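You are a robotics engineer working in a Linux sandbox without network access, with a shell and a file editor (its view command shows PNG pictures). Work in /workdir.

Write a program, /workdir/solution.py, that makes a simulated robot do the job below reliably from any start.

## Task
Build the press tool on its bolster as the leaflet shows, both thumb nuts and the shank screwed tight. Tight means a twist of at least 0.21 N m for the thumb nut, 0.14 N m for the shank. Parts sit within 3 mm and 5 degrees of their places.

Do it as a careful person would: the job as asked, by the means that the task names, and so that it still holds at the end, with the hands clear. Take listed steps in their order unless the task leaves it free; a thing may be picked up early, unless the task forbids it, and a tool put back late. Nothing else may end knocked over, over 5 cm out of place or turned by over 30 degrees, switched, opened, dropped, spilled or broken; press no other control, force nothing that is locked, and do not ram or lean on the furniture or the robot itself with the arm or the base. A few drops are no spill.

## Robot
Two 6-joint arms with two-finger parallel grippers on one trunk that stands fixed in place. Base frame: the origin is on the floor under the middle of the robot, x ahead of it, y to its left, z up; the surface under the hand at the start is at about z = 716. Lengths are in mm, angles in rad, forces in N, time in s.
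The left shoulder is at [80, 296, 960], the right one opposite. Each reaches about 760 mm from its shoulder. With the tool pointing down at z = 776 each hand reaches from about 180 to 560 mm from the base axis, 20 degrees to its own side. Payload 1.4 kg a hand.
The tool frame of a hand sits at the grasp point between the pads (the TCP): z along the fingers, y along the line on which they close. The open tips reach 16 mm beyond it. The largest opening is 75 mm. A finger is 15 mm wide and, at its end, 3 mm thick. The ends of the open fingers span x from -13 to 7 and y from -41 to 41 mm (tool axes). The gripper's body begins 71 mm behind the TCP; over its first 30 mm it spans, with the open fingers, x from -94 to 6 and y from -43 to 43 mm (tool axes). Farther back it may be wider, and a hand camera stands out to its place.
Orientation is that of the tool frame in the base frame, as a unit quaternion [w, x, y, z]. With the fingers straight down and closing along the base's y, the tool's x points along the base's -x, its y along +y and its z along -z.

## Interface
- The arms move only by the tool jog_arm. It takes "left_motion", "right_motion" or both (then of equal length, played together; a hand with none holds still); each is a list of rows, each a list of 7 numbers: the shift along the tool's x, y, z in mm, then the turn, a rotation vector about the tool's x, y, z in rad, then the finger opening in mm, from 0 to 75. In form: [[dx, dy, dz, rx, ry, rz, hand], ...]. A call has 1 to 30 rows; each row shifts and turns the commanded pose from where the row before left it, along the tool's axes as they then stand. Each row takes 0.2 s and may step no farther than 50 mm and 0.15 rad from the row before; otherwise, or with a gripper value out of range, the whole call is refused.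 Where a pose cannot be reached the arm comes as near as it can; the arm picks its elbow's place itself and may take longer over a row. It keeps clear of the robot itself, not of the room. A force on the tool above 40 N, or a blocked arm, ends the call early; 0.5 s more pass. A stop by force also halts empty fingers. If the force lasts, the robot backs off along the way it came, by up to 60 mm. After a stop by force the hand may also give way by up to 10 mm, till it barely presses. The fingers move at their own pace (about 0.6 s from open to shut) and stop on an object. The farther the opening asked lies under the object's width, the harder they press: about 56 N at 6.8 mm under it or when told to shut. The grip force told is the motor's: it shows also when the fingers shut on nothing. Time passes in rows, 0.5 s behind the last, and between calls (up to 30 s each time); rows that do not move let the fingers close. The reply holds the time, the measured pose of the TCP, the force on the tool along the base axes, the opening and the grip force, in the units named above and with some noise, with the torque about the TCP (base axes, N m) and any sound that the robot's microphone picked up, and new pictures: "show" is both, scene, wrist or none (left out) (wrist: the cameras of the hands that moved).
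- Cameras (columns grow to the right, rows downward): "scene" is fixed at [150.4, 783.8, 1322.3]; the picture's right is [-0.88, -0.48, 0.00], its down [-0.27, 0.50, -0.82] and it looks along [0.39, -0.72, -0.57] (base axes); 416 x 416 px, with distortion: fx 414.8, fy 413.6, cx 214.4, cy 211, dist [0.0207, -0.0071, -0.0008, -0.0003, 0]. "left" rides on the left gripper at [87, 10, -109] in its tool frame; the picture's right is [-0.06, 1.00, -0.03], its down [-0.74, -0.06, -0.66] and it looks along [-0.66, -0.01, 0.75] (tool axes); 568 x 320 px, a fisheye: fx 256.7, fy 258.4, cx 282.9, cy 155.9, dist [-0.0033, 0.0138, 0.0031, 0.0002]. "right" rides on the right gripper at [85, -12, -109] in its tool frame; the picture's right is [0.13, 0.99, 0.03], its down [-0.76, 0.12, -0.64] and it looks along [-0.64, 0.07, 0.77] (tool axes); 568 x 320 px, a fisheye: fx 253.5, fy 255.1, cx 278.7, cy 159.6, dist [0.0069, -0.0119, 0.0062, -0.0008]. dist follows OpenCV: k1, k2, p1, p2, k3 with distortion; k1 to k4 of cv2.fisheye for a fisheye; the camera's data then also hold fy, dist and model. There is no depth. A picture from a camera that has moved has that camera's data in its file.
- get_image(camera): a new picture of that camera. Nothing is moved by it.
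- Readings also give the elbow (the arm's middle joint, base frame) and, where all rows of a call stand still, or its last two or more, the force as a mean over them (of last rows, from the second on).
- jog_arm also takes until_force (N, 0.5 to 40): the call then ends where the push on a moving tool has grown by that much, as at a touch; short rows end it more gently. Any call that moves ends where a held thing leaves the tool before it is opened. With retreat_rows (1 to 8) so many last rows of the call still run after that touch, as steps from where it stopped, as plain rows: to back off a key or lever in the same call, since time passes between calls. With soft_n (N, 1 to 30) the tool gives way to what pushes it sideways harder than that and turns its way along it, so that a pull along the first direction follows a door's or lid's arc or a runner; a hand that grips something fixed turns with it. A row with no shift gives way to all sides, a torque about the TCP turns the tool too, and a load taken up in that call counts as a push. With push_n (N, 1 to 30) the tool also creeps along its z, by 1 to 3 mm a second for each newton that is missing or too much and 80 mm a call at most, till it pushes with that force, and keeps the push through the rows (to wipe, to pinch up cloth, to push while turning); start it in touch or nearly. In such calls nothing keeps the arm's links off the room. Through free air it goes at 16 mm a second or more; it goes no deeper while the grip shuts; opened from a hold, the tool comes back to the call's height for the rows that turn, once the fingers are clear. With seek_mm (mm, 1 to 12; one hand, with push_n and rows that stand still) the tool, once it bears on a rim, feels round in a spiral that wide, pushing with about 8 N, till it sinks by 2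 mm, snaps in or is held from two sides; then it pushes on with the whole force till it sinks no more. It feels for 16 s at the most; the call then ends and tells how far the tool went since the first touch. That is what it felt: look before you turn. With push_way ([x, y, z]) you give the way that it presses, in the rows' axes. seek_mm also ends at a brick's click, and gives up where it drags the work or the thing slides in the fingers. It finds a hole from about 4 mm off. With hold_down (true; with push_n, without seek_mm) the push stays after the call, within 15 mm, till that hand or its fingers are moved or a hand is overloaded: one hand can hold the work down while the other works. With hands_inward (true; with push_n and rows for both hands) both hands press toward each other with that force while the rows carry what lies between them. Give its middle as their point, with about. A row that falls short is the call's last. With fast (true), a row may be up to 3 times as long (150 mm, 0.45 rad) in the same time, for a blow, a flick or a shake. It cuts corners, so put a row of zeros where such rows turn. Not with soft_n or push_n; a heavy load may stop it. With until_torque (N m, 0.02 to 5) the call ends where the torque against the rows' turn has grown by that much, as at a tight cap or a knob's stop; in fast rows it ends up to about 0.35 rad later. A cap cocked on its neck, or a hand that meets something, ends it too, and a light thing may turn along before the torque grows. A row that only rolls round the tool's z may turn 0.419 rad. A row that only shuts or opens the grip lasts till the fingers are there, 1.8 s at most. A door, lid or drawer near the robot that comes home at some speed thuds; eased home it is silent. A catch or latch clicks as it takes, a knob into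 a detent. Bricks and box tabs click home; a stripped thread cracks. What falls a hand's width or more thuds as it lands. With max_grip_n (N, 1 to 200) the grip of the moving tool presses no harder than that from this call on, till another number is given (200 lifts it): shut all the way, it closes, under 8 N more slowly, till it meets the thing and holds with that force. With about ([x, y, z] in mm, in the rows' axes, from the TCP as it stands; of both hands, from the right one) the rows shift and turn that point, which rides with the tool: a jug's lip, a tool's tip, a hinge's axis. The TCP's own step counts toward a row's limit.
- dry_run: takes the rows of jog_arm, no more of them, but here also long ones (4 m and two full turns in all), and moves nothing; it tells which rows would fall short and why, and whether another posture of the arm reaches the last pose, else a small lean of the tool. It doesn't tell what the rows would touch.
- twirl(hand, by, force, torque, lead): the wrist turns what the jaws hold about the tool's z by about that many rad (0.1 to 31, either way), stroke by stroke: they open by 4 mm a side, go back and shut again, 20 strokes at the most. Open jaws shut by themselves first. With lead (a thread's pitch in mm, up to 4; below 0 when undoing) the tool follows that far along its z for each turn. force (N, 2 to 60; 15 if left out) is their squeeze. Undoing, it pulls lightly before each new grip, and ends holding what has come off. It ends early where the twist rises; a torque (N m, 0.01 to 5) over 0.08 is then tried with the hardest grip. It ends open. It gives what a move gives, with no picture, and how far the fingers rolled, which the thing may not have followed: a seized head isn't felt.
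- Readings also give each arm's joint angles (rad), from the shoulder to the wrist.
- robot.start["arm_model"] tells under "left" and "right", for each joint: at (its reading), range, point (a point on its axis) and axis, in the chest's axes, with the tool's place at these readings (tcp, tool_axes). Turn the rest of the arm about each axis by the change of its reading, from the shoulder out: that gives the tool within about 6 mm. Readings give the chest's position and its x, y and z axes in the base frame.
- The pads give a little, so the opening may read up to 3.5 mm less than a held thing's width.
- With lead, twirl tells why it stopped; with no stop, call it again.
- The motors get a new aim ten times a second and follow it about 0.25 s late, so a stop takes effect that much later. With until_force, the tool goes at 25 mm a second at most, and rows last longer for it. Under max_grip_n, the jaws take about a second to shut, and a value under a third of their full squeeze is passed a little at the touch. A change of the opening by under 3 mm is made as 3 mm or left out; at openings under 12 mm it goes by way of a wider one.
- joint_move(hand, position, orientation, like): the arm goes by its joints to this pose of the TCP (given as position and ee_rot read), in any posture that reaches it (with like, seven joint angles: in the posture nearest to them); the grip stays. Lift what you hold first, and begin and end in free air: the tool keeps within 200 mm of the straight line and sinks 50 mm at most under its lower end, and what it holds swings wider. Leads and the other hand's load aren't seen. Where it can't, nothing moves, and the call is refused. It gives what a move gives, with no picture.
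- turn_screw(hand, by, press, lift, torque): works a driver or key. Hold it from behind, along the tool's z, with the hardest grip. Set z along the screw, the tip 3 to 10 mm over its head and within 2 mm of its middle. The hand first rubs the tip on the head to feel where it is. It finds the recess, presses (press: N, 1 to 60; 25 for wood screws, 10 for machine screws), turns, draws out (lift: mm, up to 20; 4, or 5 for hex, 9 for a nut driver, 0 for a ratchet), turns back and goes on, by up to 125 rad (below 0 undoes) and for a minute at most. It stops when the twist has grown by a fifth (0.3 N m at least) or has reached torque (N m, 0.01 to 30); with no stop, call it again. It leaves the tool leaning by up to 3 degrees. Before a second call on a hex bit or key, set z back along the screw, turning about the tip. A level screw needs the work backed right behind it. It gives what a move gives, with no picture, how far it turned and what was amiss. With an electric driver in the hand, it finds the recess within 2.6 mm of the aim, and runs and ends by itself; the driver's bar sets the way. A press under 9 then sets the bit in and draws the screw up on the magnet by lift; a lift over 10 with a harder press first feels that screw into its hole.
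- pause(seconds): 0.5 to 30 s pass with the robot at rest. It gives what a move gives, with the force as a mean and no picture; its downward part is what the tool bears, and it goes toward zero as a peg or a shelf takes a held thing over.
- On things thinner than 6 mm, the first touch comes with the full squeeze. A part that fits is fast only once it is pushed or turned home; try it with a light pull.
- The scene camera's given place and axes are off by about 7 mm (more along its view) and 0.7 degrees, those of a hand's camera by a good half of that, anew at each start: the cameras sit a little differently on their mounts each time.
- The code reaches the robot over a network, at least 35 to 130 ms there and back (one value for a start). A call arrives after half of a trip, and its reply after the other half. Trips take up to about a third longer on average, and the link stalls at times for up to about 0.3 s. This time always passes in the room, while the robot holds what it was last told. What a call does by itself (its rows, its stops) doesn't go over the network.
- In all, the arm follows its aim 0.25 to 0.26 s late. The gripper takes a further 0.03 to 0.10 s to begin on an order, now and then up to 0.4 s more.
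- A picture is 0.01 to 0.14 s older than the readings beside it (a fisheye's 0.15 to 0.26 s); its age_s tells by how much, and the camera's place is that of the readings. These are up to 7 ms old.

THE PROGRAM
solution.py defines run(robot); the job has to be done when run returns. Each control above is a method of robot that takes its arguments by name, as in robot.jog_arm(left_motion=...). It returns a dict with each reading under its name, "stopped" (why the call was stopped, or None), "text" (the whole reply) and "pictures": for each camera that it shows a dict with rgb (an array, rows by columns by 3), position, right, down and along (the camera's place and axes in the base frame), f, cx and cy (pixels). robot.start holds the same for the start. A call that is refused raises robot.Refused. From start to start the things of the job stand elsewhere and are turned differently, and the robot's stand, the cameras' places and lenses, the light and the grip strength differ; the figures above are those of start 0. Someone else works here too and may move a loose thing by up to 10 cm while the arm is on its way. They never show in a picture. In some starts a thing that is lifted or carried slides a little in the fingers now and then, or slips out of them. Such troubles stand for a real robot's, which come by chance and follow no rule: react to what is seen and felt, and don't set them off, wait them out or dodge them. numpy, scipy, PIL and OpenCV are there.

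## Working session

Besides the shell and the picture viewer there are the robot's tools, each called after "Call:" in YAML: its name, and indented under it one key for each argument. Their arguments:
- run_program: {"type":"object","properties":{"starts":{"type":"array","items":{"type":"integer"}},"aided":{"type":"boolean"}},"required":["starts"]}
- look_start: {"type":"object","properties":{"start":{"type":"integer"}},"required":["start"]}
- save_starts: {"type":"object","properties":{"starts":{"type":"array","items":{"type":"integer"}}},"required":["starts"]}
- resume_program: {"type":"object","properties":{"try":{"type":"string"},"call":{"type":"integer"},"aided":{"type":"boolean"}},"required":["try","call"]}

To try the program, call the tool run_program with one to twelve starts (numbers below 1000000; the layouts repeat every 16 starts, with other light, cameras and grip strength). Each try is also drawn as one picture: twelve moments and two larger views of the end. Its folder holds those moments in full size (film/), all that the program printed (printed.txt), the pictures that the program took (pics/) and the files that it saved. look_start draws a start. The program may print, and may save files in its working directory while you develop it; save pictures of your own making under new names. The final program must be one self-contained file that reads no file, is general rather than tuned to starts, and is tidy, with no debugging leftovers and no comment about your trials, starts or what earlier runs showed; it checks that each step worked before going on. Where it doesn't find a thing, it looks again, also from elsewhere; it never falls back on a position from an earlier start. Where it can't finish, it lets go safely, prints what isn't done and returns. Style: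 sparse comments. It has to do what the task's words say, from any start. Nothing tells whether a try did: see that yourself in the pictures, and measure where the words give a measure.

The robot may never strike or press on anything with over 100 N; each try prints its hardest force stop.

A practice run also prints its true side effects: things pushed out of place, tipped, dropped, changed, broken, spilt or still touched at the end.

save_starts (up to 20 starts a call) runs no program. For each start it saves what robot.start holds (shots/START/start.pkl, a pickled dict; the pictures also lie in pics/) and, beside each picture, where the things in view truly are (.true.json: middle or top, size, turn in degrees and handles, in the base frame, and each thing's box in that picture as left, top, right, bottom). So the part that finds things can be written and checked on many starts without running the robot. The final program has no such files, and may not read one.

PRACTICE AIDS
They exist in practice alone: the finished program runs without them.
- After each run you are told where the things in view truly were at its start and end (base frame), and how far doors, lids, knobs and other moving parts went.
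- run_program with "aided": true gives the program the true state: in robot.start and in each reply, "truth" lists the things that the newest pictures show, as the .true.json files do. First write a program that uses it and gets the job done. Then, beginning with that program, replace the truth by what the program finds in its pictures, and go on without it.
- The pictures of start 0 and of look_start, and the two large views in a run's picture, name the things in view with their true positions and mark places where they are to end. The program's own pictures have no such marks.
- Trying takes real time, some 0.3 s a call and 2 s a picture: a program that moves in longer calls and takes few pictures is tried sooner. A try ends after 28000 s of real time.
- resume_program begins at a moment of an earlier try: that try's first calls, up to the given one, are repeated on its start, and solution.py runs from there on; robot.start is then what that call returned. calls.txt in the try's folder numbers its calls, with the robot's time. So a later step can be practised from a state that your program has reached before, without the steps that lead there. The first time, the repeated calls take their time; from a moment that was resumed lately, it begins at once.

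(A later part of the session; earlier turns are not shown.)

```bash
cd /workdir && cat src/e_parts.py src/f_bench.py
```

```text
# ---------------------------------------------------------------- the parts

def row(*items):
    """(x, diameter, bottom, top) items, mirrored along a plate's middle line."""
    return [(side * x, 0, *rest) for x, *rest in items for side in ((1, -1) if x else (1,))]


# Sizes hold for a set of size 1. The first block or round is the piece that has the colour.
Kind = namedtuple("Kind", "count colour blocks rounds bores bevel", defaults=[0.0])
DOWEL_X, PILLAR_X, PUNCH_X = 38, 68, 19
RACK_SLOTS = [("dowel", -78), ("dowel", -26), ("pillar", 26), ("pillar", 78)]
RACK_ROW, RACK_FLOOR = 28, 4
KINDS = {
    "bolster": Kind(1, "grey", [(184, 90, 0, 22)], [], row((PILLAR_X, 16.4, 4, 22), (DOWEL_X, 10.4, 4, 22))),
    "punch plate": Kind(1, "blue", [(176, 48, 0, 14)], row((DOWEL_X, 7.8, 14, 48)),
                        row((PILLAR_X, 23.6, 0, 14), (PUNCH_X, 8.2, 0, 14), (0, 12.2, 0, 14)), 0.8),
    "die plate": Kind(1, "grey", [(104, 48, 0, 14)], [],
                      row((DOWEL_X, 10.6, 0, 14), (PUNCH_X, 8.5, 0, 14), (0, 12.5, 0, 14))),
    "stripper plate": Kind(1, "red", [(104, 48, 0, 10)], [],
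                           row((DOWEL_X, 10.6, 0, 10), (PUNCH_X, 9.5, 0, 10), (0, 13.5, 0, 10))),
    "head plate": Kind(1, "black", [(100, 48, 0, 12)], [], row((DOWEL_X, 8.9, 0, 12), (0, 10.1, 0, 12))),
    "spring": Kind(2, "green", [], row((0, 27, 0, 44)), row((0, 18.8, 0, 43)), 1.5),
    "bush": Kind(2, "gold", [], row((0, 23, 4, 24), (0, 30, 0, 4)), row((0, 16.2, 0, 24)), 0.7),
    "spacer": Kind(2, "gold", [], row((0, 22, 0, 10)), row((0, 10.6, 0, 10)), 0.8),
    "thumb nut": Kind(2, "grey", [], row((0, 27.5, 0, 15.5)), row((0, 9.4, 0, 15.5)), 0.8),
    "thin punch": Kind(2, "black", [], row((0, 13.8, 38, 48), (0, 7.8, 0, 38)), []),
    "thick punch": Kind(1, "black", [], row((0, 17.8, 38, 48), (0, 11.8, 0, 38)), []),
    "shank": Kind(1, "grey", [], row((0, 24, 9, 53.5), (0, 9.8, 0, 9)), [], 0.7),
    "dowel": Kind(2, "grey", [], row((0, 9.8, 0, 58)), [], 1.0),
    "pillar": Kind(2, "grey", [], row((0, 15.8, 0, 100)), [], 1.0),
    "rack": Kind(1, "wood", [(204, 100, 0, 24)], [],
                 [(x, side * RACK_ROW, bore, RACK_FLOOR, 24)
                  for side, bores in ((1, (12, 10, 14, 10)), (-1, (12, 12, 18, 18)))
                  for (_, x), bore in zip(RACK_SLOTS, bores)]),
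}


class Shape:
    """A part's form, standing on z = 0, made of blocks (length, width, bottom, top) and
    of rounds and bores (x, y, diameter, bottom, top)."""

    def __init__(self, kind, size):
        self.blocks = np.reshape(kind.blocks, (-1, 4)) * size
        self.rounds = np.reshape(kind.rounds, (-1, 5)) * size
        self.bores = np.reshape(kind.bores, (-1, 5)) * size
        self.solids, lines, skin = [], [], []
        for length, width, *levels in self.blocks:
            ends = corners((-length / 2, length / 2), (-width / 2, width / 2), levels)
            self.solids.append(Solid(ends))
            lines += [segment(a, b, 4) for a, b in itertools.combinations(ends, 2) if (a != b).sum() == 1]
            skin.append(corners(*(np.linspace(-a / 2, a / 2, int(a / 5)) for a in (length, width)), levels[1:]))
        for x, y, diameter, *levels in self.rounds:
            rim = spokes(16) * diameter / 2 + [x, y, 0]
            self.solids.append(Solid(np.vstack([rim + z * Z for z in levels])))
            skin += [rim + z * Z for z in np.linspace(*levels, int(np.ptp(levels) / 7 + 2))]
        circles = [(x, y, diameter, z) for x, y, diameter, *levels in self.bores for z in levels]
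        bevel, inset = kind.bevel, 0.5 if len(self.bores) == 1 else 1.0
        for x, y, diameter, bottom, top in self.rounds:
            circles += [(x, y, diameter - bevel, bottom + bevel / 2),
                        (x, y, diameter - 2 * inset * bevel, top - (1 - inset) * bevel)]
        for x, y, diameter, z in circles:
            out = spokes(int(8 + diameter))
            lines.append((out * diameter / 2 + [x, y, z], cross(Z, out)))
        self.points, self.tangents = (np.vstack(column) for column in zip(*lines))
        self.skin = np.vstack(skin + [self.points] * len(self.blocks))
        self.height = self.points[:, 2].max()
        self.round = not len(self.blocks)
        self.width = self.rounds[0, 2] if self.round else self.blocks[0, 1]
        self.volume = (sum(length * width * (top - bottom) for length, width, bottom, top in self.blocks)
                       + sum(sign * np.pi / 4 * diameter ** 2 * (top - bottom)
                             for sign, items in ((1, self.rounds), (-1, self.bores)) for *_, diameter, bottom, top in items))

    def outline(self, eye):
        """Points on the edges that show from eye, and their directions."""
        lines = [(self.points, self.tangents)]
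        for x, y, diameter, bottom, top in self.rounds:
            to_eye = eye[:2] - [x, y]
            for sign in (1, -1):
                side = spokes(1, heading(to_eye) + sign * np.arccos(min(1, diameter / 2 / norm(to_eye))))[0]
                lines.append(segment(*(side * diameter / 2 + [x, y, z] for z in (bottom, top)), 3.5))
        points, tangents = (np.vstack(column) for column in zip(*lines))
        shown = ~np.any([solid.hides(eye, points + 0.8 * unit(eye - points), -0.05) for solid in self.solids], 0)
        return points[shown], tangents[shown]

    @cached_property
    def rests(self):
        """The poses in which it can lie on the bench: upright, on its side and upside down."""
        hull = Solid(np.vstack([solid.points for solid in self.solids]))
        sides = hull.planes[abs(hull.planes[:, 2]) < 0.5]
        side = sides[np.argmax(sides[:, :3] @ hull.centre + sides[:, 3]), :3]
        down = np.array([norm(side[:2]), 0, side[2]]) if self.round else side
        turns = np.eye(3), rot(unit(cross(down, -Z)) * np.arccos(-down[2])), rot(np.pi * X)
        return [frame([*-(R @ hull.centre)[:2], -(hull.points @ R[2]).min()], R) for R in turns]


class Part:
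    def __init__(self, name, shape, T):
        self.name, self.shape, self.colour = name, shape, KINDS[name].colour
        self.put(T)

    def put(self, T):
        self.T = T
        self.solids = [solid.at(T) for solid in self.shape.solids]
        self.skin = carry(T, self.shape.skin)
        self.centre = carry(T, self.shape.height / 2 * Z)

    def at(self, T):
        return Part(self.name, self.shape, T)

    def distance(self, points):
        return np.min([solid.distance(points) for solid in self.solids], 0)

    def gap_to(self, other):
        if norm(self.centre - other.centre) > 240:
            return np.inf
        return min(self.distance(other.skin).min(), other.distance(self.skin).min())

    def outline(self, view, others):
        points, tangents = self.shape.outline(carry(inv(self.T), view.eye))
        points, tangents = carry(self.T, points), tangents @ self.T[:3, :3].T
        seen = view.sees(points + 0.8 * unit(view.eye - points), [s for p in others if p is not self for s in p.solids])
        return points[seen], tangents[seen]

    def rims(self, view, others):
        """The outline without the edges that run along the part's axis."""
        points, tangents = self.outline(view, others)
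        across = abs(tangents @ self.T[:3, 2]) < 0.9
        return points[across], tangents[across]

    def coloured(self, points):
        """Which of the points, seen from above, are on its coloured top; and that top's height."""
        level = self.solids[0].points[:, 2].max() - 1.5
        local = carry(inv(self.T), points * [1, 1, 0] + level * Z)
        on_top = self.shape.solids[0].distance(local) < 0
        for x, y, diameter, *_ in self.shape.bores:
            on_top &= norm(local[..., :2] - [x, y]) > diameter / 2
        return on_top, level


def move_all(parts, motion):
    for part in parts:
        part.put(motion @ part.T)


def joint_outline(parts, view, others):
    return [np.vstack(column) for column in zip(*(part.outline(view, {*parts, *others}) for part in parts))]


def best_shift(parts, views, others, radius, step=2.0):
    """The level shift within radius at which parts agree best with the pictures, and how well."""
    steps = np.arange(-int(radius / step), int(radius / step) + 1) * step
    shifts, total, count = corners(steps, steps, [0]), np.zeros(len(steps) ** 2), 10
    for view in views:
        points, tangents = joint_outline(parts, view, others)
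        total, count = total + view.agreement(points, tangents, shifts), count + len(points)
    best = np.argmax(total - 0.7 * norm(shifts))
    return total[best] / count, shifts[best]


def fit_pose(parts, views, others, spread, axes=None, reaches=(3, 2, 1.5, 1.5)):
    """Moves parts as one onto the pictures' edges; spread is for shifts, turns (along axes) and size.

    Returns the correction, its covariance and the share of the outline that fits.
    """
    axes = frame(parts[0].T[:3, 3]) if axes is None else axes
    poses = [part.T for part in parts]

    def motion(x):
        return axes @ frame(x[:3], rot(x[3:6])) @ inv(axes)

    def outlines(x):
        for part, T in zip(parts, poses):
            part.put(motion(x) @ T)
        for view in views:
            points, tangents = joint_outline(parts, view, others)
            local = carry(inv(motion(x) @ axes), points)
            model = partial(lambda local, y: carry(motion(y) @ axes, local * (1 + y[6])), local)
            yield view, model(x), tangents, model

    x, covariance, share = fit_outlines(outlines, np.maximum(np.append(spread, 0)[:7], 1e-5), reaches)
    for part, T in zip(parts, poses):
        part.put(motion(x) @ T)
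    return x, covariance, share


# ---------------------------------------------------------------- what is on the bench

CELL = 3.0
CELLS = np.dstack(np.meshgrid(np.arange(90, 870, CELL), np.arange(-690, 690, CELL), [0], indexing="ij"))
ON_BENCH = [2, 2, 0, 0, 0, 0.06]
LEAFLET_LEAN = 0.44


def poll(shots, colour, points):
    """The share of the pictures that show a colour at each point."""
    votes, voices = 0.0, 0.03
    for shot in shots:
        pixels, rays = shot.pixels(points), shot.eye - points
        weight = shot.sample(pixels, shot.open_pixels) * (norm(rays) < 620) * abs(rays[..., 2]) * 250 ** 2 / norm(rays) ** 3
        votes, voices = votes + weight * shot.shows(colour, pixels), voices + weight
    return (votes / voices).astype(np.float32)


def likeness(part, shots, yaws):
    """For each yaw and cell, how far the colours suggest that the part lies there."""
    steps = np.arange(-int(norm(part.skin[:, :2]).max() / CELL) - 5, 0) * CELL
    steps = np.concatenate([steps, [0], -steps[::-1]])
    around = corners(steps, steps, [0]).reshape(len(steps), -1, 3)
    votes = poll(shots, part.colour, CELLS + part.coloured(around)[1] * Z)
    shadow = Solid(np.vstack([part.solids[0].points * [1, 1, 0] + z * Z for z in (-1, 1)]))
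    maps = []
    for yaw in yaws:
        inner, outer = part.coloured(around @ rot(yaw * Z))[0], abs(shadow.distance(around @ rot(yaw * Z)) - 11) < 4
        maps.append(cv2.filter2D(votes, -1, inner / max(inner.sum(), 1) - outer / outer.sum()))
    return np.array(maps)


def peaks(heights, count, least):
    rows, cols = np.nonzero((heights == cv2.dilate(heights, np.ones((9, 9)))) & (heights > least))
    return sorted(zip(rows, cols), key=lambda cell: -heights[cell])[:count]


def nearest_views(shots, point, count=6):
    framing = [shot for shot in shots if shot.sees(point + 15 * spokes(4)).any() and norm(shot.eye - point) < 620]
    return sorted(framing, key=lambda shot: norm(shot.eye - point))[:count]


class Bench:
    """The knots, the leaflet and the parts, as far as they are known."""

    def __init__(self, shots):
        self.marks = calibrate(shots)
        self.parts, self.built = [], []
        self.resize(0.97)
        self.leaflet = self.find_leaflet(shots)
        top = ndimage.binary_fill_holes(ndimage.binary_closing(poll(shots, "wood", CELLS) > 0.5, np.ones((35, 35))))
        self.margin = ndimage.distance_transform_edt(top) * CELL
        plates = [part for name in list(KINDS)[:5] for _, part in self.candidates(name, shots, [0])[:1]]
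        fits = [fit_pose([part], nearest_views(shots, part.centre, 8), [], ON_BENCH + [0.04], reaches=(4, 3, 2, 1.5, 1.5))
                for part in plates]
        self.resize(self.size * (1 + np.median([x[6] for x, _, share in fits if share > 0.7] or [0])))

    def resize(self, size):
        self.size = size
        self.shapes = {name: Shape(kind, size) for name, kind in KINDS.items()}

    def new(self, name, T):
        return Part(name, self.shapes[name], T)

    def named(self, name):
        return [part for part in self.parts if part.name == name]

    def missing(self):
        return [name for name, kind in KINDS.items() if len(self.named(name)) < kind.count]

    def find_leaflet(self, shots):
        """A wedge behind the straight edge where bench wood meets leaning paper."""
        paper, wood = poll(shots, "grey", CELLS), poll(shots, "wood", CELLS)
        shape = Shape(Kind(1, "grey", [(40, 330, 0, 2)], [], []), 1.0).solids[0]
        steps = np.arange(-60, 61) * CELL
        around = corners(steps, steps, [1]).reshape(len(steps), -1, 3)
        best = -1.0, None
        for yaw in np.arange(-0.6, 0.6, 0.025):
            behind, before = (shape.distance(around @ rot(yaw * Z) + d * X) < 0 for d in (-20, 20))
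            merit = (cv2.filter2D(paper - wood, -1, behind / behind.sum(), borderType=cv2.BORDER_CONSTANT)
                     + cv2.filter2D(wood, -1, before / before.sum(), borderType=cv2.BORDER_CONSTANT)) - CELLS[..., 0] / 2000
            if merit.max() > best[0]:
                best = merit.max(), frame(CELLS.reshape(-1, 3)[merit.argmax()], rot(yaw * Z))
        face = best[1] @ frame(R=rot(LEAFLET_LEAN * Y))
        across = np.arange(-360, 361, CELL)
        strip = carry(face, corners([0], across, range(6, 40, 3))).reshape(len(across), -1, 3)
        gain = np.cumsum((poll(shots, "grey", strip) - poll(shots, "wood", strip) * 0.7 - 0.1).mean(1))
        ends = across[gain[across < -165].argmin()] - 8, across[across > 165][gain[across > 165].argmax()] + 8
        return Solid(np.vstack([carry(face, corners([-3], ends, (0, 340))), carry(best[1], corners([190], ends, [0]))]))

    def evidence(self, part, views):
        """How surely pictures show the part where it is thought to be; None if it is out of sight."""
        others = [p for p in self.parts if p is not part]
        grid = corners(*(np.linspace(a.min(), a.max(), 12)[1:-1] for a in part.solids[0].points.T[:2]), [0])
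        on_top, level = part.coloured(grid)
        spots, votes = grid[on_top] + level * Z, []
        for view in views:
            seen = view.sees(spots, [solid for p in others for solid in p.solids])
            if seen.sum() > 0.4 * len(seen):
                votes.append(view.shows(part.colour, view.pixels(spots[seen])[None]).mean())
        return best_shift([part], views, others, 0)[0] * min(1.0, 0.3 + np.mean(votes)) if votes else None

    def settle(self, parts, views, radius, turns=(0,)):
        """Moves parts as one to where they show best, within radius and by one of the turns."""
        others = [p for p in self.parts if p not in parts]
        motions = [nudged(np.eye(4), turn=turn * Z, about=parts[0].centre) for turn in turns]
        tried = [best_shift([p.at(motion @ p.T) for p in parts], views, others, radius) for motion in motions]
        k = np.argmax([merit for merit, _ in tried])
        move_all(parts, frame(tried[k][1]) @ motions[k])
        return fit_pose(parts, views, others, ON_BENCH)[2]

    def group(self, part):
        """The part with all that moves along with it, the carrier first."""
        racks = [[rack] + [p for p in self.parts if p.shape.round and rack.distance(p.T[:3, 3]) < 0]
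                 for rack in self.named("rack")]
        return next(list(parts) for parts in (self.built, *racks, [part]) if part in parts)

    def align(self, shot, parts, spread):
        """Moves the shot so that it shows the parts where they are thought to be; returns how well they fit."""
        before = parts[0].T
        x, _, share = fit_pose(parts, [shot], self.parts, spread)
        motion = before @ inv(parts[0].T)
        move_all(parts, motion)
        if share > 0.4:
            shot.move(motion)
        note("  align", len(parts), x[:6] * [1, 1, 1, 1e3, 1e3, 1e3], share)
        return share

    def register(self, shot, slack=1.0):
        """Finds where a picture was taken from, by the knots and the large parts around."""
        count = locate(shot, self.marks, slack)
        note("  look", count, shot.wobble * [1, 1, 1, 1e3, 1e3, 1e3])
        large = [p for p in self.parts if not p.shape.round and p is not shot.arm.held and norm(p.centre - shot.eye) < 400]
        if large:
            large.sort(key=lambda p: norm(p.centre - shot.tool[:3, 3]))
            self.align(shot, large, WOBBLE * (1 if count >= 5 else 2))
        return shot

    def candidates(self, name, shots, rests):
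        """(evidence, part) for the places where such a part may lie, the likeliest first."""
        shape, found = self.shapes[name], []
        for rest in (shape.rests[k] for k in rests):
            on_end = abs(rest[2, 2]) > 0.9
            yaws = [0.0] if shape.round and on_end else np.arange(0, np.pi * (2 - on_end), 0.2 if shape.round else 0.06)
            turns = [0] if len(yaws) == 1 else [-0.03, 0, 0.03] if on_end else np.add.outer([0, np.pi], [-0.1, 0, 0.1]).ravel()
            maps = likeness(self.new(name, rest), shots, yaws)
            for cell in peaks(maps.max(0) * (self.margin > 0), 2 * KINDS[name].count + 3, 0.25):
                part = self.new(name, frame(CELLS[cell], rot(yaws[maps[:, cell[0], cell[1]].argmax()] * Z)) @ rest)
                views = nearest_views(shots, part.centre)
                if views and self.vacant(part):
                    self.settle([part], views, 6, turns)
                    found.append((self.evidence(part, views) or 0.0, part))
        return sorted(found, key=lambda entry: -entry[0])

    def vacant(self, part):
        return self.leaflet.distance(part.centre) > 0 and all(part.gap_to(other) > -2 for other in self.parts)

    def find_rack(self, shots):
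        """The rack shows by the bright tops of the pins that stand in it."""
        slots = [(name, np.array([x, -RACK_ROW, RACK_FLOOR]) * self.size) for name, x in RACK_SLOTS]
        tops = {name: cv2.dilate(likeness(self.new(name, frame(p * Z)), shots, [0.0])[0], np.ones((3, 3)))
                for name, p in slots[1:3]}
        yaws = np.arange(0, 2 * np.pi, 0.04)
        maps = np.array([sum(np.roll(tops[name].clip(0, 0.6), -(rot(yaw * Z) @ p / CELL).round().astype(int)[:2], (0, 1))
                             for name, p in slots) for yaw in yaws])
        for cell in peaks(maps.max(0) * (self.margin > 20), 4, 0.5):
            T = frame(CELLS[cell], rot(yaws[maps[:, cell[0], cell[1]].argmax()] * Z))
            parts = [self.new("rack", T)] + [self.new(name, T @ frame(p)) for name, p in slots]
            if self.settle(parts, nearest_views(shots, T[:3, 3] + 40 * Z, 8), 6, (-0.04, 0, 0.04)) > 0.55:
                self.parts += parts
                return

    def find(self, shots, any_face=False):
        """Adds the missing parts that the shots show."""
        if "rack" in self.missing():
            self.find_rack(shots)
        for large in (True, False):
            found = [entry for name in self.missing() if name != "rack" and self.shapes[name].round != large
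                     for entry in self.candidates(name, shots, range(3) if any_face else [int(name == "shank")])]
            for evidence, part in sorted(found, key=lambda entry: -entry[0]):
                ok = evidence > 0.15 and part.name in self.missing() and self.vacant(part)
                note("cand", part.name, round(evidence, 2), part.centre.round(), ok, self.vacant(part))
                if ok:
                    self.parts.append(part)
```

```bash
cd /workdir && cat src/g_arm.py src/h_plan.py
```

```text
# ---------------------------------------------------------------- moving an arm

ROW_SHIFT, ROW_TURN = 40.0, 0.13
APPROACH = np.array([1, 1, 1, -1, 1, 1])  # the way in which each joint comes to rest
IDLE = APPROACH * [0.6, 0.2, 0, 0.3, 0.5, 0.5]  # share of the friction that keeps the gears on one flank
RUN_UP = 0.013
SCATTER = np.array([1.2, 2.5, 4.5, 2.2, 1.5, 2.0]) * 1e-3

# A joint's lead by: friction, friction under weight, weight, load, and local errors forward and back.
LEAD_MEAN = np.array([[5, 8.5, 7.5, 13, 12.5, 13], [1.7] * 6, [0, -0.6, -0.5, -3, -3, 0], [1] * 6, [0] * 6, [0] * 6]).T
LEAD_SPREAD = np.array([[2.5] * 6, [0.3] * 6, [0.3, 0.3, 0.4, 3, 3, 1], [0.3] * 6, *[[1, 3, 3, 2, 1.5, 1.5]] * 2]).T


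def tool_axes(yaw, tilt=0.0, side=0.0):
    """Fingers down with the camera opposite yaw; tilt leans the fingertips toward yaw."""
    return rot(yaw * Z) @ rot(-tilt * Y) @ rot(side * X) @ np.diag([-1.0, 1, -1])


class Arm(ArmModel):
    """Drives an arm by its joints, commanding each ahead of its goal by its friction and load."""

    def __init__(self, robot, side):
        super().__init__(side, robot.start)
        self.robot, self.sign = robot, 1 if side == "left" else -1
        self.command, self.synced = self.zero.copy(), True
        self.way = np.zeros(6)
        self.habit, self.habit_cov = LEAD_MEAN.copy(), LEAD_SPREAD[..., None] ** 2 * np.eye(6)
        self.held, self.grasp, self.load = None, np.eye(4), 0.0
        self.read(robot.start)
        self.opening = min(self.gap, 75)

    def read(self, reply):
        q = np.array(reply[self.side + "_joint angles"])[JOINTS]
        self.told = {"position": reply[self.side + "_position"], "orientation": reply[self.side + "_ee_rot"]}
        told = frame(self.told["position"] - BENCH_HEIGHT * Z, quat_matrix(self.told["orientation"]))
        T, J, _ = self.chain(q)
        scale = np.array([10, 10, 10, 1e3, 1e3, 1e3])
        J = J * scale[:, None]
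        self.q = q + solve(J.T @ J + 1e6 * np.eye(6), J.T @ (offset(T, told) * scale))
        self.gap = reply[self.side + "_finger_gap"]

    @property
    def pose(self):
        return self.true_pose(self.q, self.command - self.q)

    def rates(self):
        """How the held part, or else the tool, moves with each joint."""
        T, J, _ = self.chain(self.q)
        return np.vstack([J[:3] + cross(J[3:].T, T[:3, :3] @ self.grasp[:3, 3]).T, J[3:]])

    def rows_to(self, command):
        step = offset(self.chain(self.command)[0], self.chain(command)[0])
        for count in itertools.count(2 + int(max(norm(step[:3]) / ROW_SHIFT, norm(step[3:]) / ROW_TURN))):
            poses = [self.chain(q)[0] for q in np.linspace(self.command, command, count)]
            steps = np.array([[*D[:3, 3], *rotvec(D)] for D in (inv(a) @ b for a, b in zip(poses, poses[1:]))])
            if norm(steps[:, :3]).max() < 49 and norm(steps[:, 3:]).max() < 0.148:
                self.command = command
                return steps.tolist()

    def send(self, commands, rest=0, **options):
        low = np.maximum(self.limits[0] + 0.01, [-9, -9, STRAIGHT_ELBOW + 0.12, -9, -9, -9])
        steps = [step for command in commands for step in self.rows_to(command.clip(low, self.limits[1] - 0.01))]
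        rows = [step + [float(self.opening)] for step in steps + [[0.0] * 6] * rest]
        for k in range(0, len(rows), 30):
            reply = self.robot.jog_arm(**{self.side + "_motion": rows[k:k + 30]}, **options)
            self.read(reply)
            if reply["stopped"]:
                self.command, self.synced = self.q.copy(), False
                raise Trouble(f"the {self.side} arm was stopped: {reply['stopped']}")

    def sync(self):
        """Makes the robot's commanded pose known again after a stop. Needs free air."""
        if not self.synced:
            command = self.q
            try:
                self.read(self.robot.joint_move(hand=self.side, **self.told))
                self.command, self.synced = command, True
            except self.robot.Refused:
                pass

    def lead_terms(self, q, way):
        weight, load = self.weight(q), 1e3 * self.load * self.chain(q)[1][2] / STIFFNESS
        return 1e-3 * np.array([way, way * abs(weight), weight, load, (1 + way) / 2, (1 - way) / 2]).T

    def lead(self, q, way):
        """How far ahead to command joints that go this way (-1 to 1)."""
        return (self.habit * self.lead_terms(q, way)).sum(1)

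    def learn(self, joints, goal):
        """Kalman update of the leads from how far the joints came to rest from their goal."""
        terms = self.lead_terms(goal, APPROACH) * joints[:, None]
        spread = np.einsum("jab,jb->ja", self.habit_cov, terms)
        gain = spread / ((spread * terms).sum(1) + SCATTER ** 2)[:, None]
        self.habit += gain * (goal - self.q).clip(-5 * SCATTER, 5 * SCATTER)[:, None]
        self.habit_cov -= gain[:, :, None] * spread[:, None]
        self.habit_cov[:, 4:, 4:] += 0.03 * LEAD_SPREAD[:, 4:, None] ** 2 * np.eye(2)

    def follow(self, path, rest=0):
        commands = []
        for a, b in zip([self.q, *path], path):
            self.way = np.clip(self.way + (b - a) / 0.002, -1, 1)
            commands.append(b + self.lead(b, self.way))
        if norm(path[-1] - self.q) > 0.3:
            self.habit[:, 4:] = self.habit_cov[:, 4:] = self.habit_cov[:, :, 4:] = 0
            self.habit_cov[:, 4:, 4:] = LEAD_SPREAD[:, 4:, None] ** 2 * np.eye(2)
        self.send(commands, rest)

    def line(self, A, B, step):
        """Joint angles along the straight way from pose A to pose B."""
        move = offset(A, B)
        shares = np.linspace(0, 1, int(max(norm(move[:3]), 150 * norm(move[3:])) / step) + 2)[1:]
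        return [self.solve(nudged(A, t * move[:3], t * move[3:])) for t in shares]

    def ease(self):
        self.send([self.q + self.lead(self.q, IDLE)])

    def trim(self, need):
        """Turns some joints by small angles, each with a run-up so that it slides to its goal."""
        moving, goal = need != 0, self.q + need
        back = APPROACH * np.minimum(APPROACH * need - RUN_UP, 0) * moving
        start = self.q + back
        commands = [start + self.lead(start, np.where(back, -APPROACH, IDLE))] * 2 * int(back.any())
        lead = self.lead(goal, np.where(moving, APPROACH, IDLE))
        commands += [0.3 * start + 0.7 * goal + lead] + [goal + lead] * 3
        self.way = np.where(moving, APPROACH, self.way)
        self.send(commands + [goal + self.lead(goal, IDLE)])
        self.learn(moving, goal)
        note("    trim", (need * 1e3).round(), "left", ((goal - self.q) * 1e3).round())

    def reach(self, T, within, above=0.0, tries=6, turn=0.015):
        """Brings the tool to T, judged at the held part's foot; with above, to where a dip ends at T."""
        for attempt in range(tries + 1):
            rates, weigh = self.rates(), np.diag(1 / np.array([*within, 0.018, 0.018, turn]))
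            miss = offset(self.pose @ self.grasp, T @ self.grasp) + above * rates[:, 1] / rates[2, 1]
            if above:
                weigh[:2, 2] = -weigh[:2, :2] @ rates[:2, 1] / rates[2, 1]
            miss, rates = weigh @ miss, weigh @ rates
            note("    reach", attempt, miss[:3] * within, miss[3:], norm(miss))
            if norm(miss) < 1.25 or attempt == tries:
                return norm(miss)
            choices = []
            for joints in np.array(list(itertools.product((0, 1), repeat=6)))[1:]:
                need = solve((rates * joints).T @ (rates * joints) + 50 * np.eye(6), (rates * joints).T @ miss)
                choices.append((norm(miss - rates @ need) ** 2 + ((rates * joints * SCATTER) ** 2).sum(), need * joints))
            self.trim(min(choices, key=lambda choice: choice[0])[1].clip(-0.12, 0.12))

    def dip(self, depth, force):
        """Lowers the tool by the shoulder alone, whose path friction cannot bend, and then presses."""
        rates, held = self.rates(), self.command.copy()
        shoulder = np.eye(6)[1]
        held[1] = (self.q + self.lead(self.q, APPROACH))[1]
        commands = [held - shoulder * d / rates[2, 1] for d in np.linspace(2, depth + 2, 2 + int(depth / 4))]
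        self.send(commands + [commands[-1] - share * force * rates[2] / STIFFNESS for share in (0, 0.6, 1)])

    def grip(self, opening, force=200):
        self.opening = min(opening, 75)
        self.send([], 1 if force == 200 else 4, max_grip_n=force)

    def picture(self):
        return self.robot.get_image(camera=self.side)["pictures"][self.side]

    def shoot(self):
        return Shot(self.picture(), self, self.q, self.command - self.q, self.gap)


# ---------------------------------------------------------------- planning

PAD = np.array([-1.5, 0, TIP - 7])
TRUNK = Solid(corners((-200, 125), (-380, 380), (-100, 400)))
PARKING = np.array([200, 500, 230])
PITCHES = np.radians(np.arange(-174, 181, 6))
GRASP_AXES = np.array([[tool_axes(turn, pitch) for turn in np.arange(24) * np.pi / 12] for pitch in PITCHES])
FLIP = rot(np.pi * Y)


def clearance(bench, arm, T, gap, part=None, pose=None):
    """How far the hand at T stays from the parts, the leaflet, the trunk and the other hand.

    The fingers may go down to the bench and onto the given part, which is taken to be at pose.
    """
    near = [p.skin for p in bench.parts if p is not part and norm(p.centre - T[:3, 3]) < 330]
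    points = carry(inv(T), np.vstack(near + [-1e3 * Z]))
    own = points[:0] if part is None else carry(inv(T) @ pose, part.shape.skin)
    room = np.inf
    for k, solid in enumerate(arm.hand(gap) + arm.camera):
        spare = 0 if k in (0, 3) else 3
        close = points if k in (0, 1, 3, 4) else np.vstack([points, own])
        close = close[norm(close - solid.centre) < solid.radius + 30]
        outer = carry(T, solid.points)
        room = min(room, solid.distance(close).min(initial=30) - spare, outer[:, 2].min() - spare if spare else 30,
                   bench.leaflet.distance(outer).min() - 3, TRUNK.distance(outer).min(),
                   norm(outer[:, :2] - PARKING[:2] * [1, -arm.sign]).min() - 150)
    return room


def raised(arm, q, height):
    """Joint angles with the tool lifted to a height, and drawn in if it has to be."""
    T = arm.true_pose(q)
    inward = unit((arm.base - T[:3, 3]) * [1, 1, 0])
    for back in range(0, 150, 5):
        up = q + arm.postures(nudged(T, max(0, height - T[2, 3]) * Z + back * inward)) - arm.postures(T)
        if up[2] > min(q[2], 0.6) - 0.01:
            break
    return up.clip(arm.limits[0] + 0.04, arm.limits[1] - 0.04)


def route(bench, arm, goal):
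    """The lowest free way to the goal's joint angles: up, across and down."""
    levels = arm.pose[2, 3], arm.true_pose(goal)[2, 3]
    best = -np.inf, None
    for level in max(levels) + np.array([0, 20, 40, 60, 85, 110, 150, 190]):
        ends, room = (raised(arm, arm.q, level), raised(arm, goal, level)), np.inf
        for q in np.linspace(*ends, int(abs((ends[1] - ends[0]) * [30, 20, 20, 12, 12, 8]).max()) + 2):
            T = arm.true_pose(q)
            room = min(room, carry(T, TIP * Z)[2],
                       clearance(bench, arm, T, max(arm.gap, arm.opening), arm.held, T @ arm.grasp))
            if arm.held:
                held = arm.held.at(T @ arm.grasp)
                room = min(room, held.skin[:, 2].min(), bench.leaflet.distance(held.skin).min(),
                           *(held.gap_to(p) for p in bench.parts if p is not arm.held))
            if room < best[0]:
                break
        else:
            best = room, level
        if room > 16:
            break
    note("  route", best[1] - max(levels), best[0])
    if best[0] < 3:
        raise Trouble("there is no free way")
    up, down = ([raised(arm, q, z) for z in np.linspace(low, best[1], int((best[1] - low) / 25 + 1.9))]
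                for q, low in zip((arm.q, goal), levels))
    return up[1:] + up[1:][-1:] + down[1:][-1:] + down[::-1]


class Seat:
    """A pose for a part, on the bench or on a body of other parts.

    mouths are the heights above it at which the part has to find an opening;
    from the height slack it slides home by itself; force is the most that it is pushed with.
    """

    def __init__(self, pose, body=(), mouths=(), slack=0.0, force=4.0, cost=0.0):
        self.pose, self.body, self.mouths, self.slack, self.force, self.cost = pose, body, mouths, slack, force, cost

    @property
    def T(self):
        return self.body[0].T @ self.pose if self.body else self.pose


def grasps(shape, T):
    """Tool poses for a part at T, by the hand's pitch against the part and its turn about the part's axis."""
    bottom, top = shape.rounds[0, 3:] if shape.round else shape.blocks[0, 2:]
    axes = GRASP_AXES if shape.round and abs(T[2, 2]) > 0.8 else GRASP_AXES[:, ::12]
    tips = np.einsum("ptij,kj->ptki", axes, np.array(FINGER[0][:4]) - PAD)
    end = np.where(np.cos(PITCHES) > -0.01, 1, -1)[:, None]
    depth = np.minimum(min(0.42 * (top - bottom), 30), top - bottom - 1.5 + (end[..., None] * tips[..., 2]).min(-1))
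    spots = carry(T, (np.where(end > 0, top, bottom) - end * depth)[..., None] * Z)
    spots[..., 2] = np.maximum(spots[..., 2], 1.3 - (tips @ T[2, :3]).min(-1))
    poses = np.tile(np.eye(4), (*axes.shape[:2], 1, 1))
    poses[..., :3, :3] = T[:3, :3] @ axes
    poses[..., :3, 3] = spots - poses[..., :3, :3] @ PAD
    return poses


class Station:
    """What it costs each arm to hold a part at a seat, for each pitch of the hand against the part."""

    def __init__(self, bench, arms, part, seat):
        self.bench, self.arms, self.part, self.seat = bench, arms, part, seat
        self.poses = grasps(part.shape, seat.T)
        tilt = np.arccos(-self.poses[..., 2, 2].clip(-1, 1))
        costs = []
        for arm in arms:
            q = arm.postures(self.poses)
            lifted = arm.postures(frame(max(28, 14 + max(seat.mouths, default=0)) * Z) @ self.poses)
            leeway = np.minimum(arm.leeway(q), arm.leeway(lifted))
            eyes = (self.poses @ arm.mount)[..., :3, 3]
            mouth = carry(seat.T, (max(seat.mouths, default=0) + 2) * Z)
            blind = np.any([solid.hides(mouth, eyes) for p in seat.body for solid in p.solids], 0)
            cost = (0.5 * tilt + (1 + 2 * bool(seat.mouths)) * tilt ** 2 + 1.5 * blind + 3 * (0.3 - leeway).clip(0) + 1.5 * (1.25 - q[..., 2]).clip(0)
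                    + 0.05 * abs(q[..., 5]) + 0.5 * (-self.poses[..., 2, 0]).clip(None, 0) ** 2)
            low = (self.poses[..., 2, :3] @ np.vstack([s.points for s in arm.housing + arm.camera]).T).min(-1)
            costs.append(np.where((leeway > 0.06) & (low + self.poses[..., 2, 3] > 4), cost + seat.cost, np.inf))
        self.by_turn = np.array(costs)
        self.costs = self.by_turn.min(-1)
        self.checked = {}

    def check(self, k, pitch):
        """Settles the cost for one arm and pitch, with the room that the hand has."""
        best, choice = np.inf, None
        for turn in np.argsort(self.by_turn[k, pitch]):
            for spare, lift in itertools.product((16, 9), {0, self.seat.slack}):
                cost = self.by_turn[k, pitch, turn] + 0.3 * (spare < 16) + 0.6 * (lift > 0)
                if cost < best:
                    up, opening = frame(lift * Z), self.part.shape.width + spare
                    room = clearance(self.bench, self.arms[k], up @ self.poses[pitch, turn], opening, self.part,
                                     up @ self.seat.T)
                    cost += 0.12 * max(0, 8 - room) if room > 1 else np.inf
                    if cost < best:
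                        best, choice = cost, (inv(self.seat.T) @ self.poses[pitch, turn], opening, lift)
        self.costs[k, pitch], self.checked[k, pitch] = best, choice


Stop = namedtuple("Stop", "arm seat tool opening lift")


def cheapest_way(stations, sources, limit):
    """The first two stops on the best way from one of the first stations to the last, or None."""
    while True:
        costs = np.array([station.costs.ravel() for station in stations])
        legs = costs[:, None] + costs + 2.0
        total, before, _ = dijkstra(legs.min(-1), indices=range(sources), min_only=True, return_predecessors=True)
        if total[-1] > limit:
            return None
        way = [len(stations) - 1]
        while way[0] >= sources:
            way.insert(0, before[way[0]])
        uses = [(stations[n], divmod(legs[a, b].argmin(), len(PITCHES))) for a, b in zip(way, way[1:]) for n in (a, b)]
        if all(use in station.checked for station, use in uses):
            note("  way", total[-1], [(s.seat.T[:3, 3].round(), u[0], round(np.degrees(PITCHES[u[1]])), round(s.costs[u], 2)) for s, u in uses])
            return [Stop(station.arms[use[0]], station.seat, *station.checked[use]) for station, use in uses[:2]]
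        for station, use in uses:
            if use not in station.checked:
                station.check(*use)


def relays(bench, part):
    """Seats where a part can wait for another grip: free patches of bench, and its hole in the rack."""
    taken = (bench.margin < 45) | (bench.leaflet.distance(CELLS) < 40) | (CELLS[..., 0] < 190)
    for solid in (solid for other in bench.parts if other is not part for solid in other.solids):
        hull = cv2.convexHull(((solid.points - CELLS[0, 0]) / CELL)[:, [1, 0]].round().astype(np.int32))
        taken = cv2.fillConvexPoly(taken.astype(np.uint8), hull, 1) > 0
    free = (ndimage.distance_transform_edt(~taken) * CELL).clip(0, 45)
    shape, seats = part.shape, []
    for rest in shape.rests[:1 + (shape.round and part.T[2, 2] < 0.8)]:
        on_end = shape.round and rest[2, 2] > 0.8
        wobbly = on_end and shape.height > 3 * shape.rounds[:, 2].min()
        for yaw in np.arange(0, 0.1 if on_end else np.pi * (1 + shape.round), np.pi / 6):
            T = frame(R=rot(yaw * Z)) @ rest
            footprint = np.zeros((71, 71), np.uint8)
            footprint[tuple((carry(T, shape.skin)[:, :2] / CELL + 35).round().astype(int).T)] = 1
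            room = cv2.erode(free.astype(np.float32), footprint)
            for y in (-260, -110, 0, 110, 260):
                cell = np.unravel_index(np.argmax(room - 0.15 * norm(CELLS - [330, y, 0]) - 99 * (room < 14)), room.shape)
                if room[cell] >= 14:
                    seats.append(Seat(frame(CELLS[cell]) @ T, cost=0.5 * wobbly + 0.01 * (45 - room[cell])))
    for rack in bench.named("rack") * shape.round:
        for x, y, diameter, floor, top in rack.shape.bores:
            *_, width, _, length = shape.rounds[-1]
            depth = min(length, top - floor)
            seat = Seat(frame([x, y, top - depth]), [rack], [depth])
            if 1 < diameter - width < 3 and all(norm((p.centre - seat.T[:3, 3])[:2]) > 15 for p in bench.parts):
                seats.append(seat)
    return seats


def plan(bench, arms, part, goal):
    """Where to take the part, and where to put it next, on its way to the goal."""
    station = partial(Station, bench, arms, part)
    poses = [part.T]
    if len(part.solids) == 1 and part.T[2, 2] < 0.8:
        poses.append(part.T @ frame(part.shape.height * Z, FLIP))
    sources = [station(Seat(T)) for T in poses]
    for k, arm in enumerate(arms):
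        if arm.held is part:
            use = k, abs(wrap(PITCHES - np.arctan2(-arm.grasp[0, 2], -arm.grasp[2, 2]))).argmin()
            sources = sources[:1]
            sources[0].costs[:] = np.inf
            sources[0].costs[use], sources[0].checked[use] = 0.0, (None, 0, 0)
    last = station(goal)
    stops = (cheapest_way(sources + [last], len(sources), 6.0)
             or cheapest_way(sources + [station(seat) for seat in relays(bench, part)] + [last], len(sources), 40.0))
    if not stops:
        raise Trouble(f"no hand can bring the {part.name} to its place")
    return stops
```

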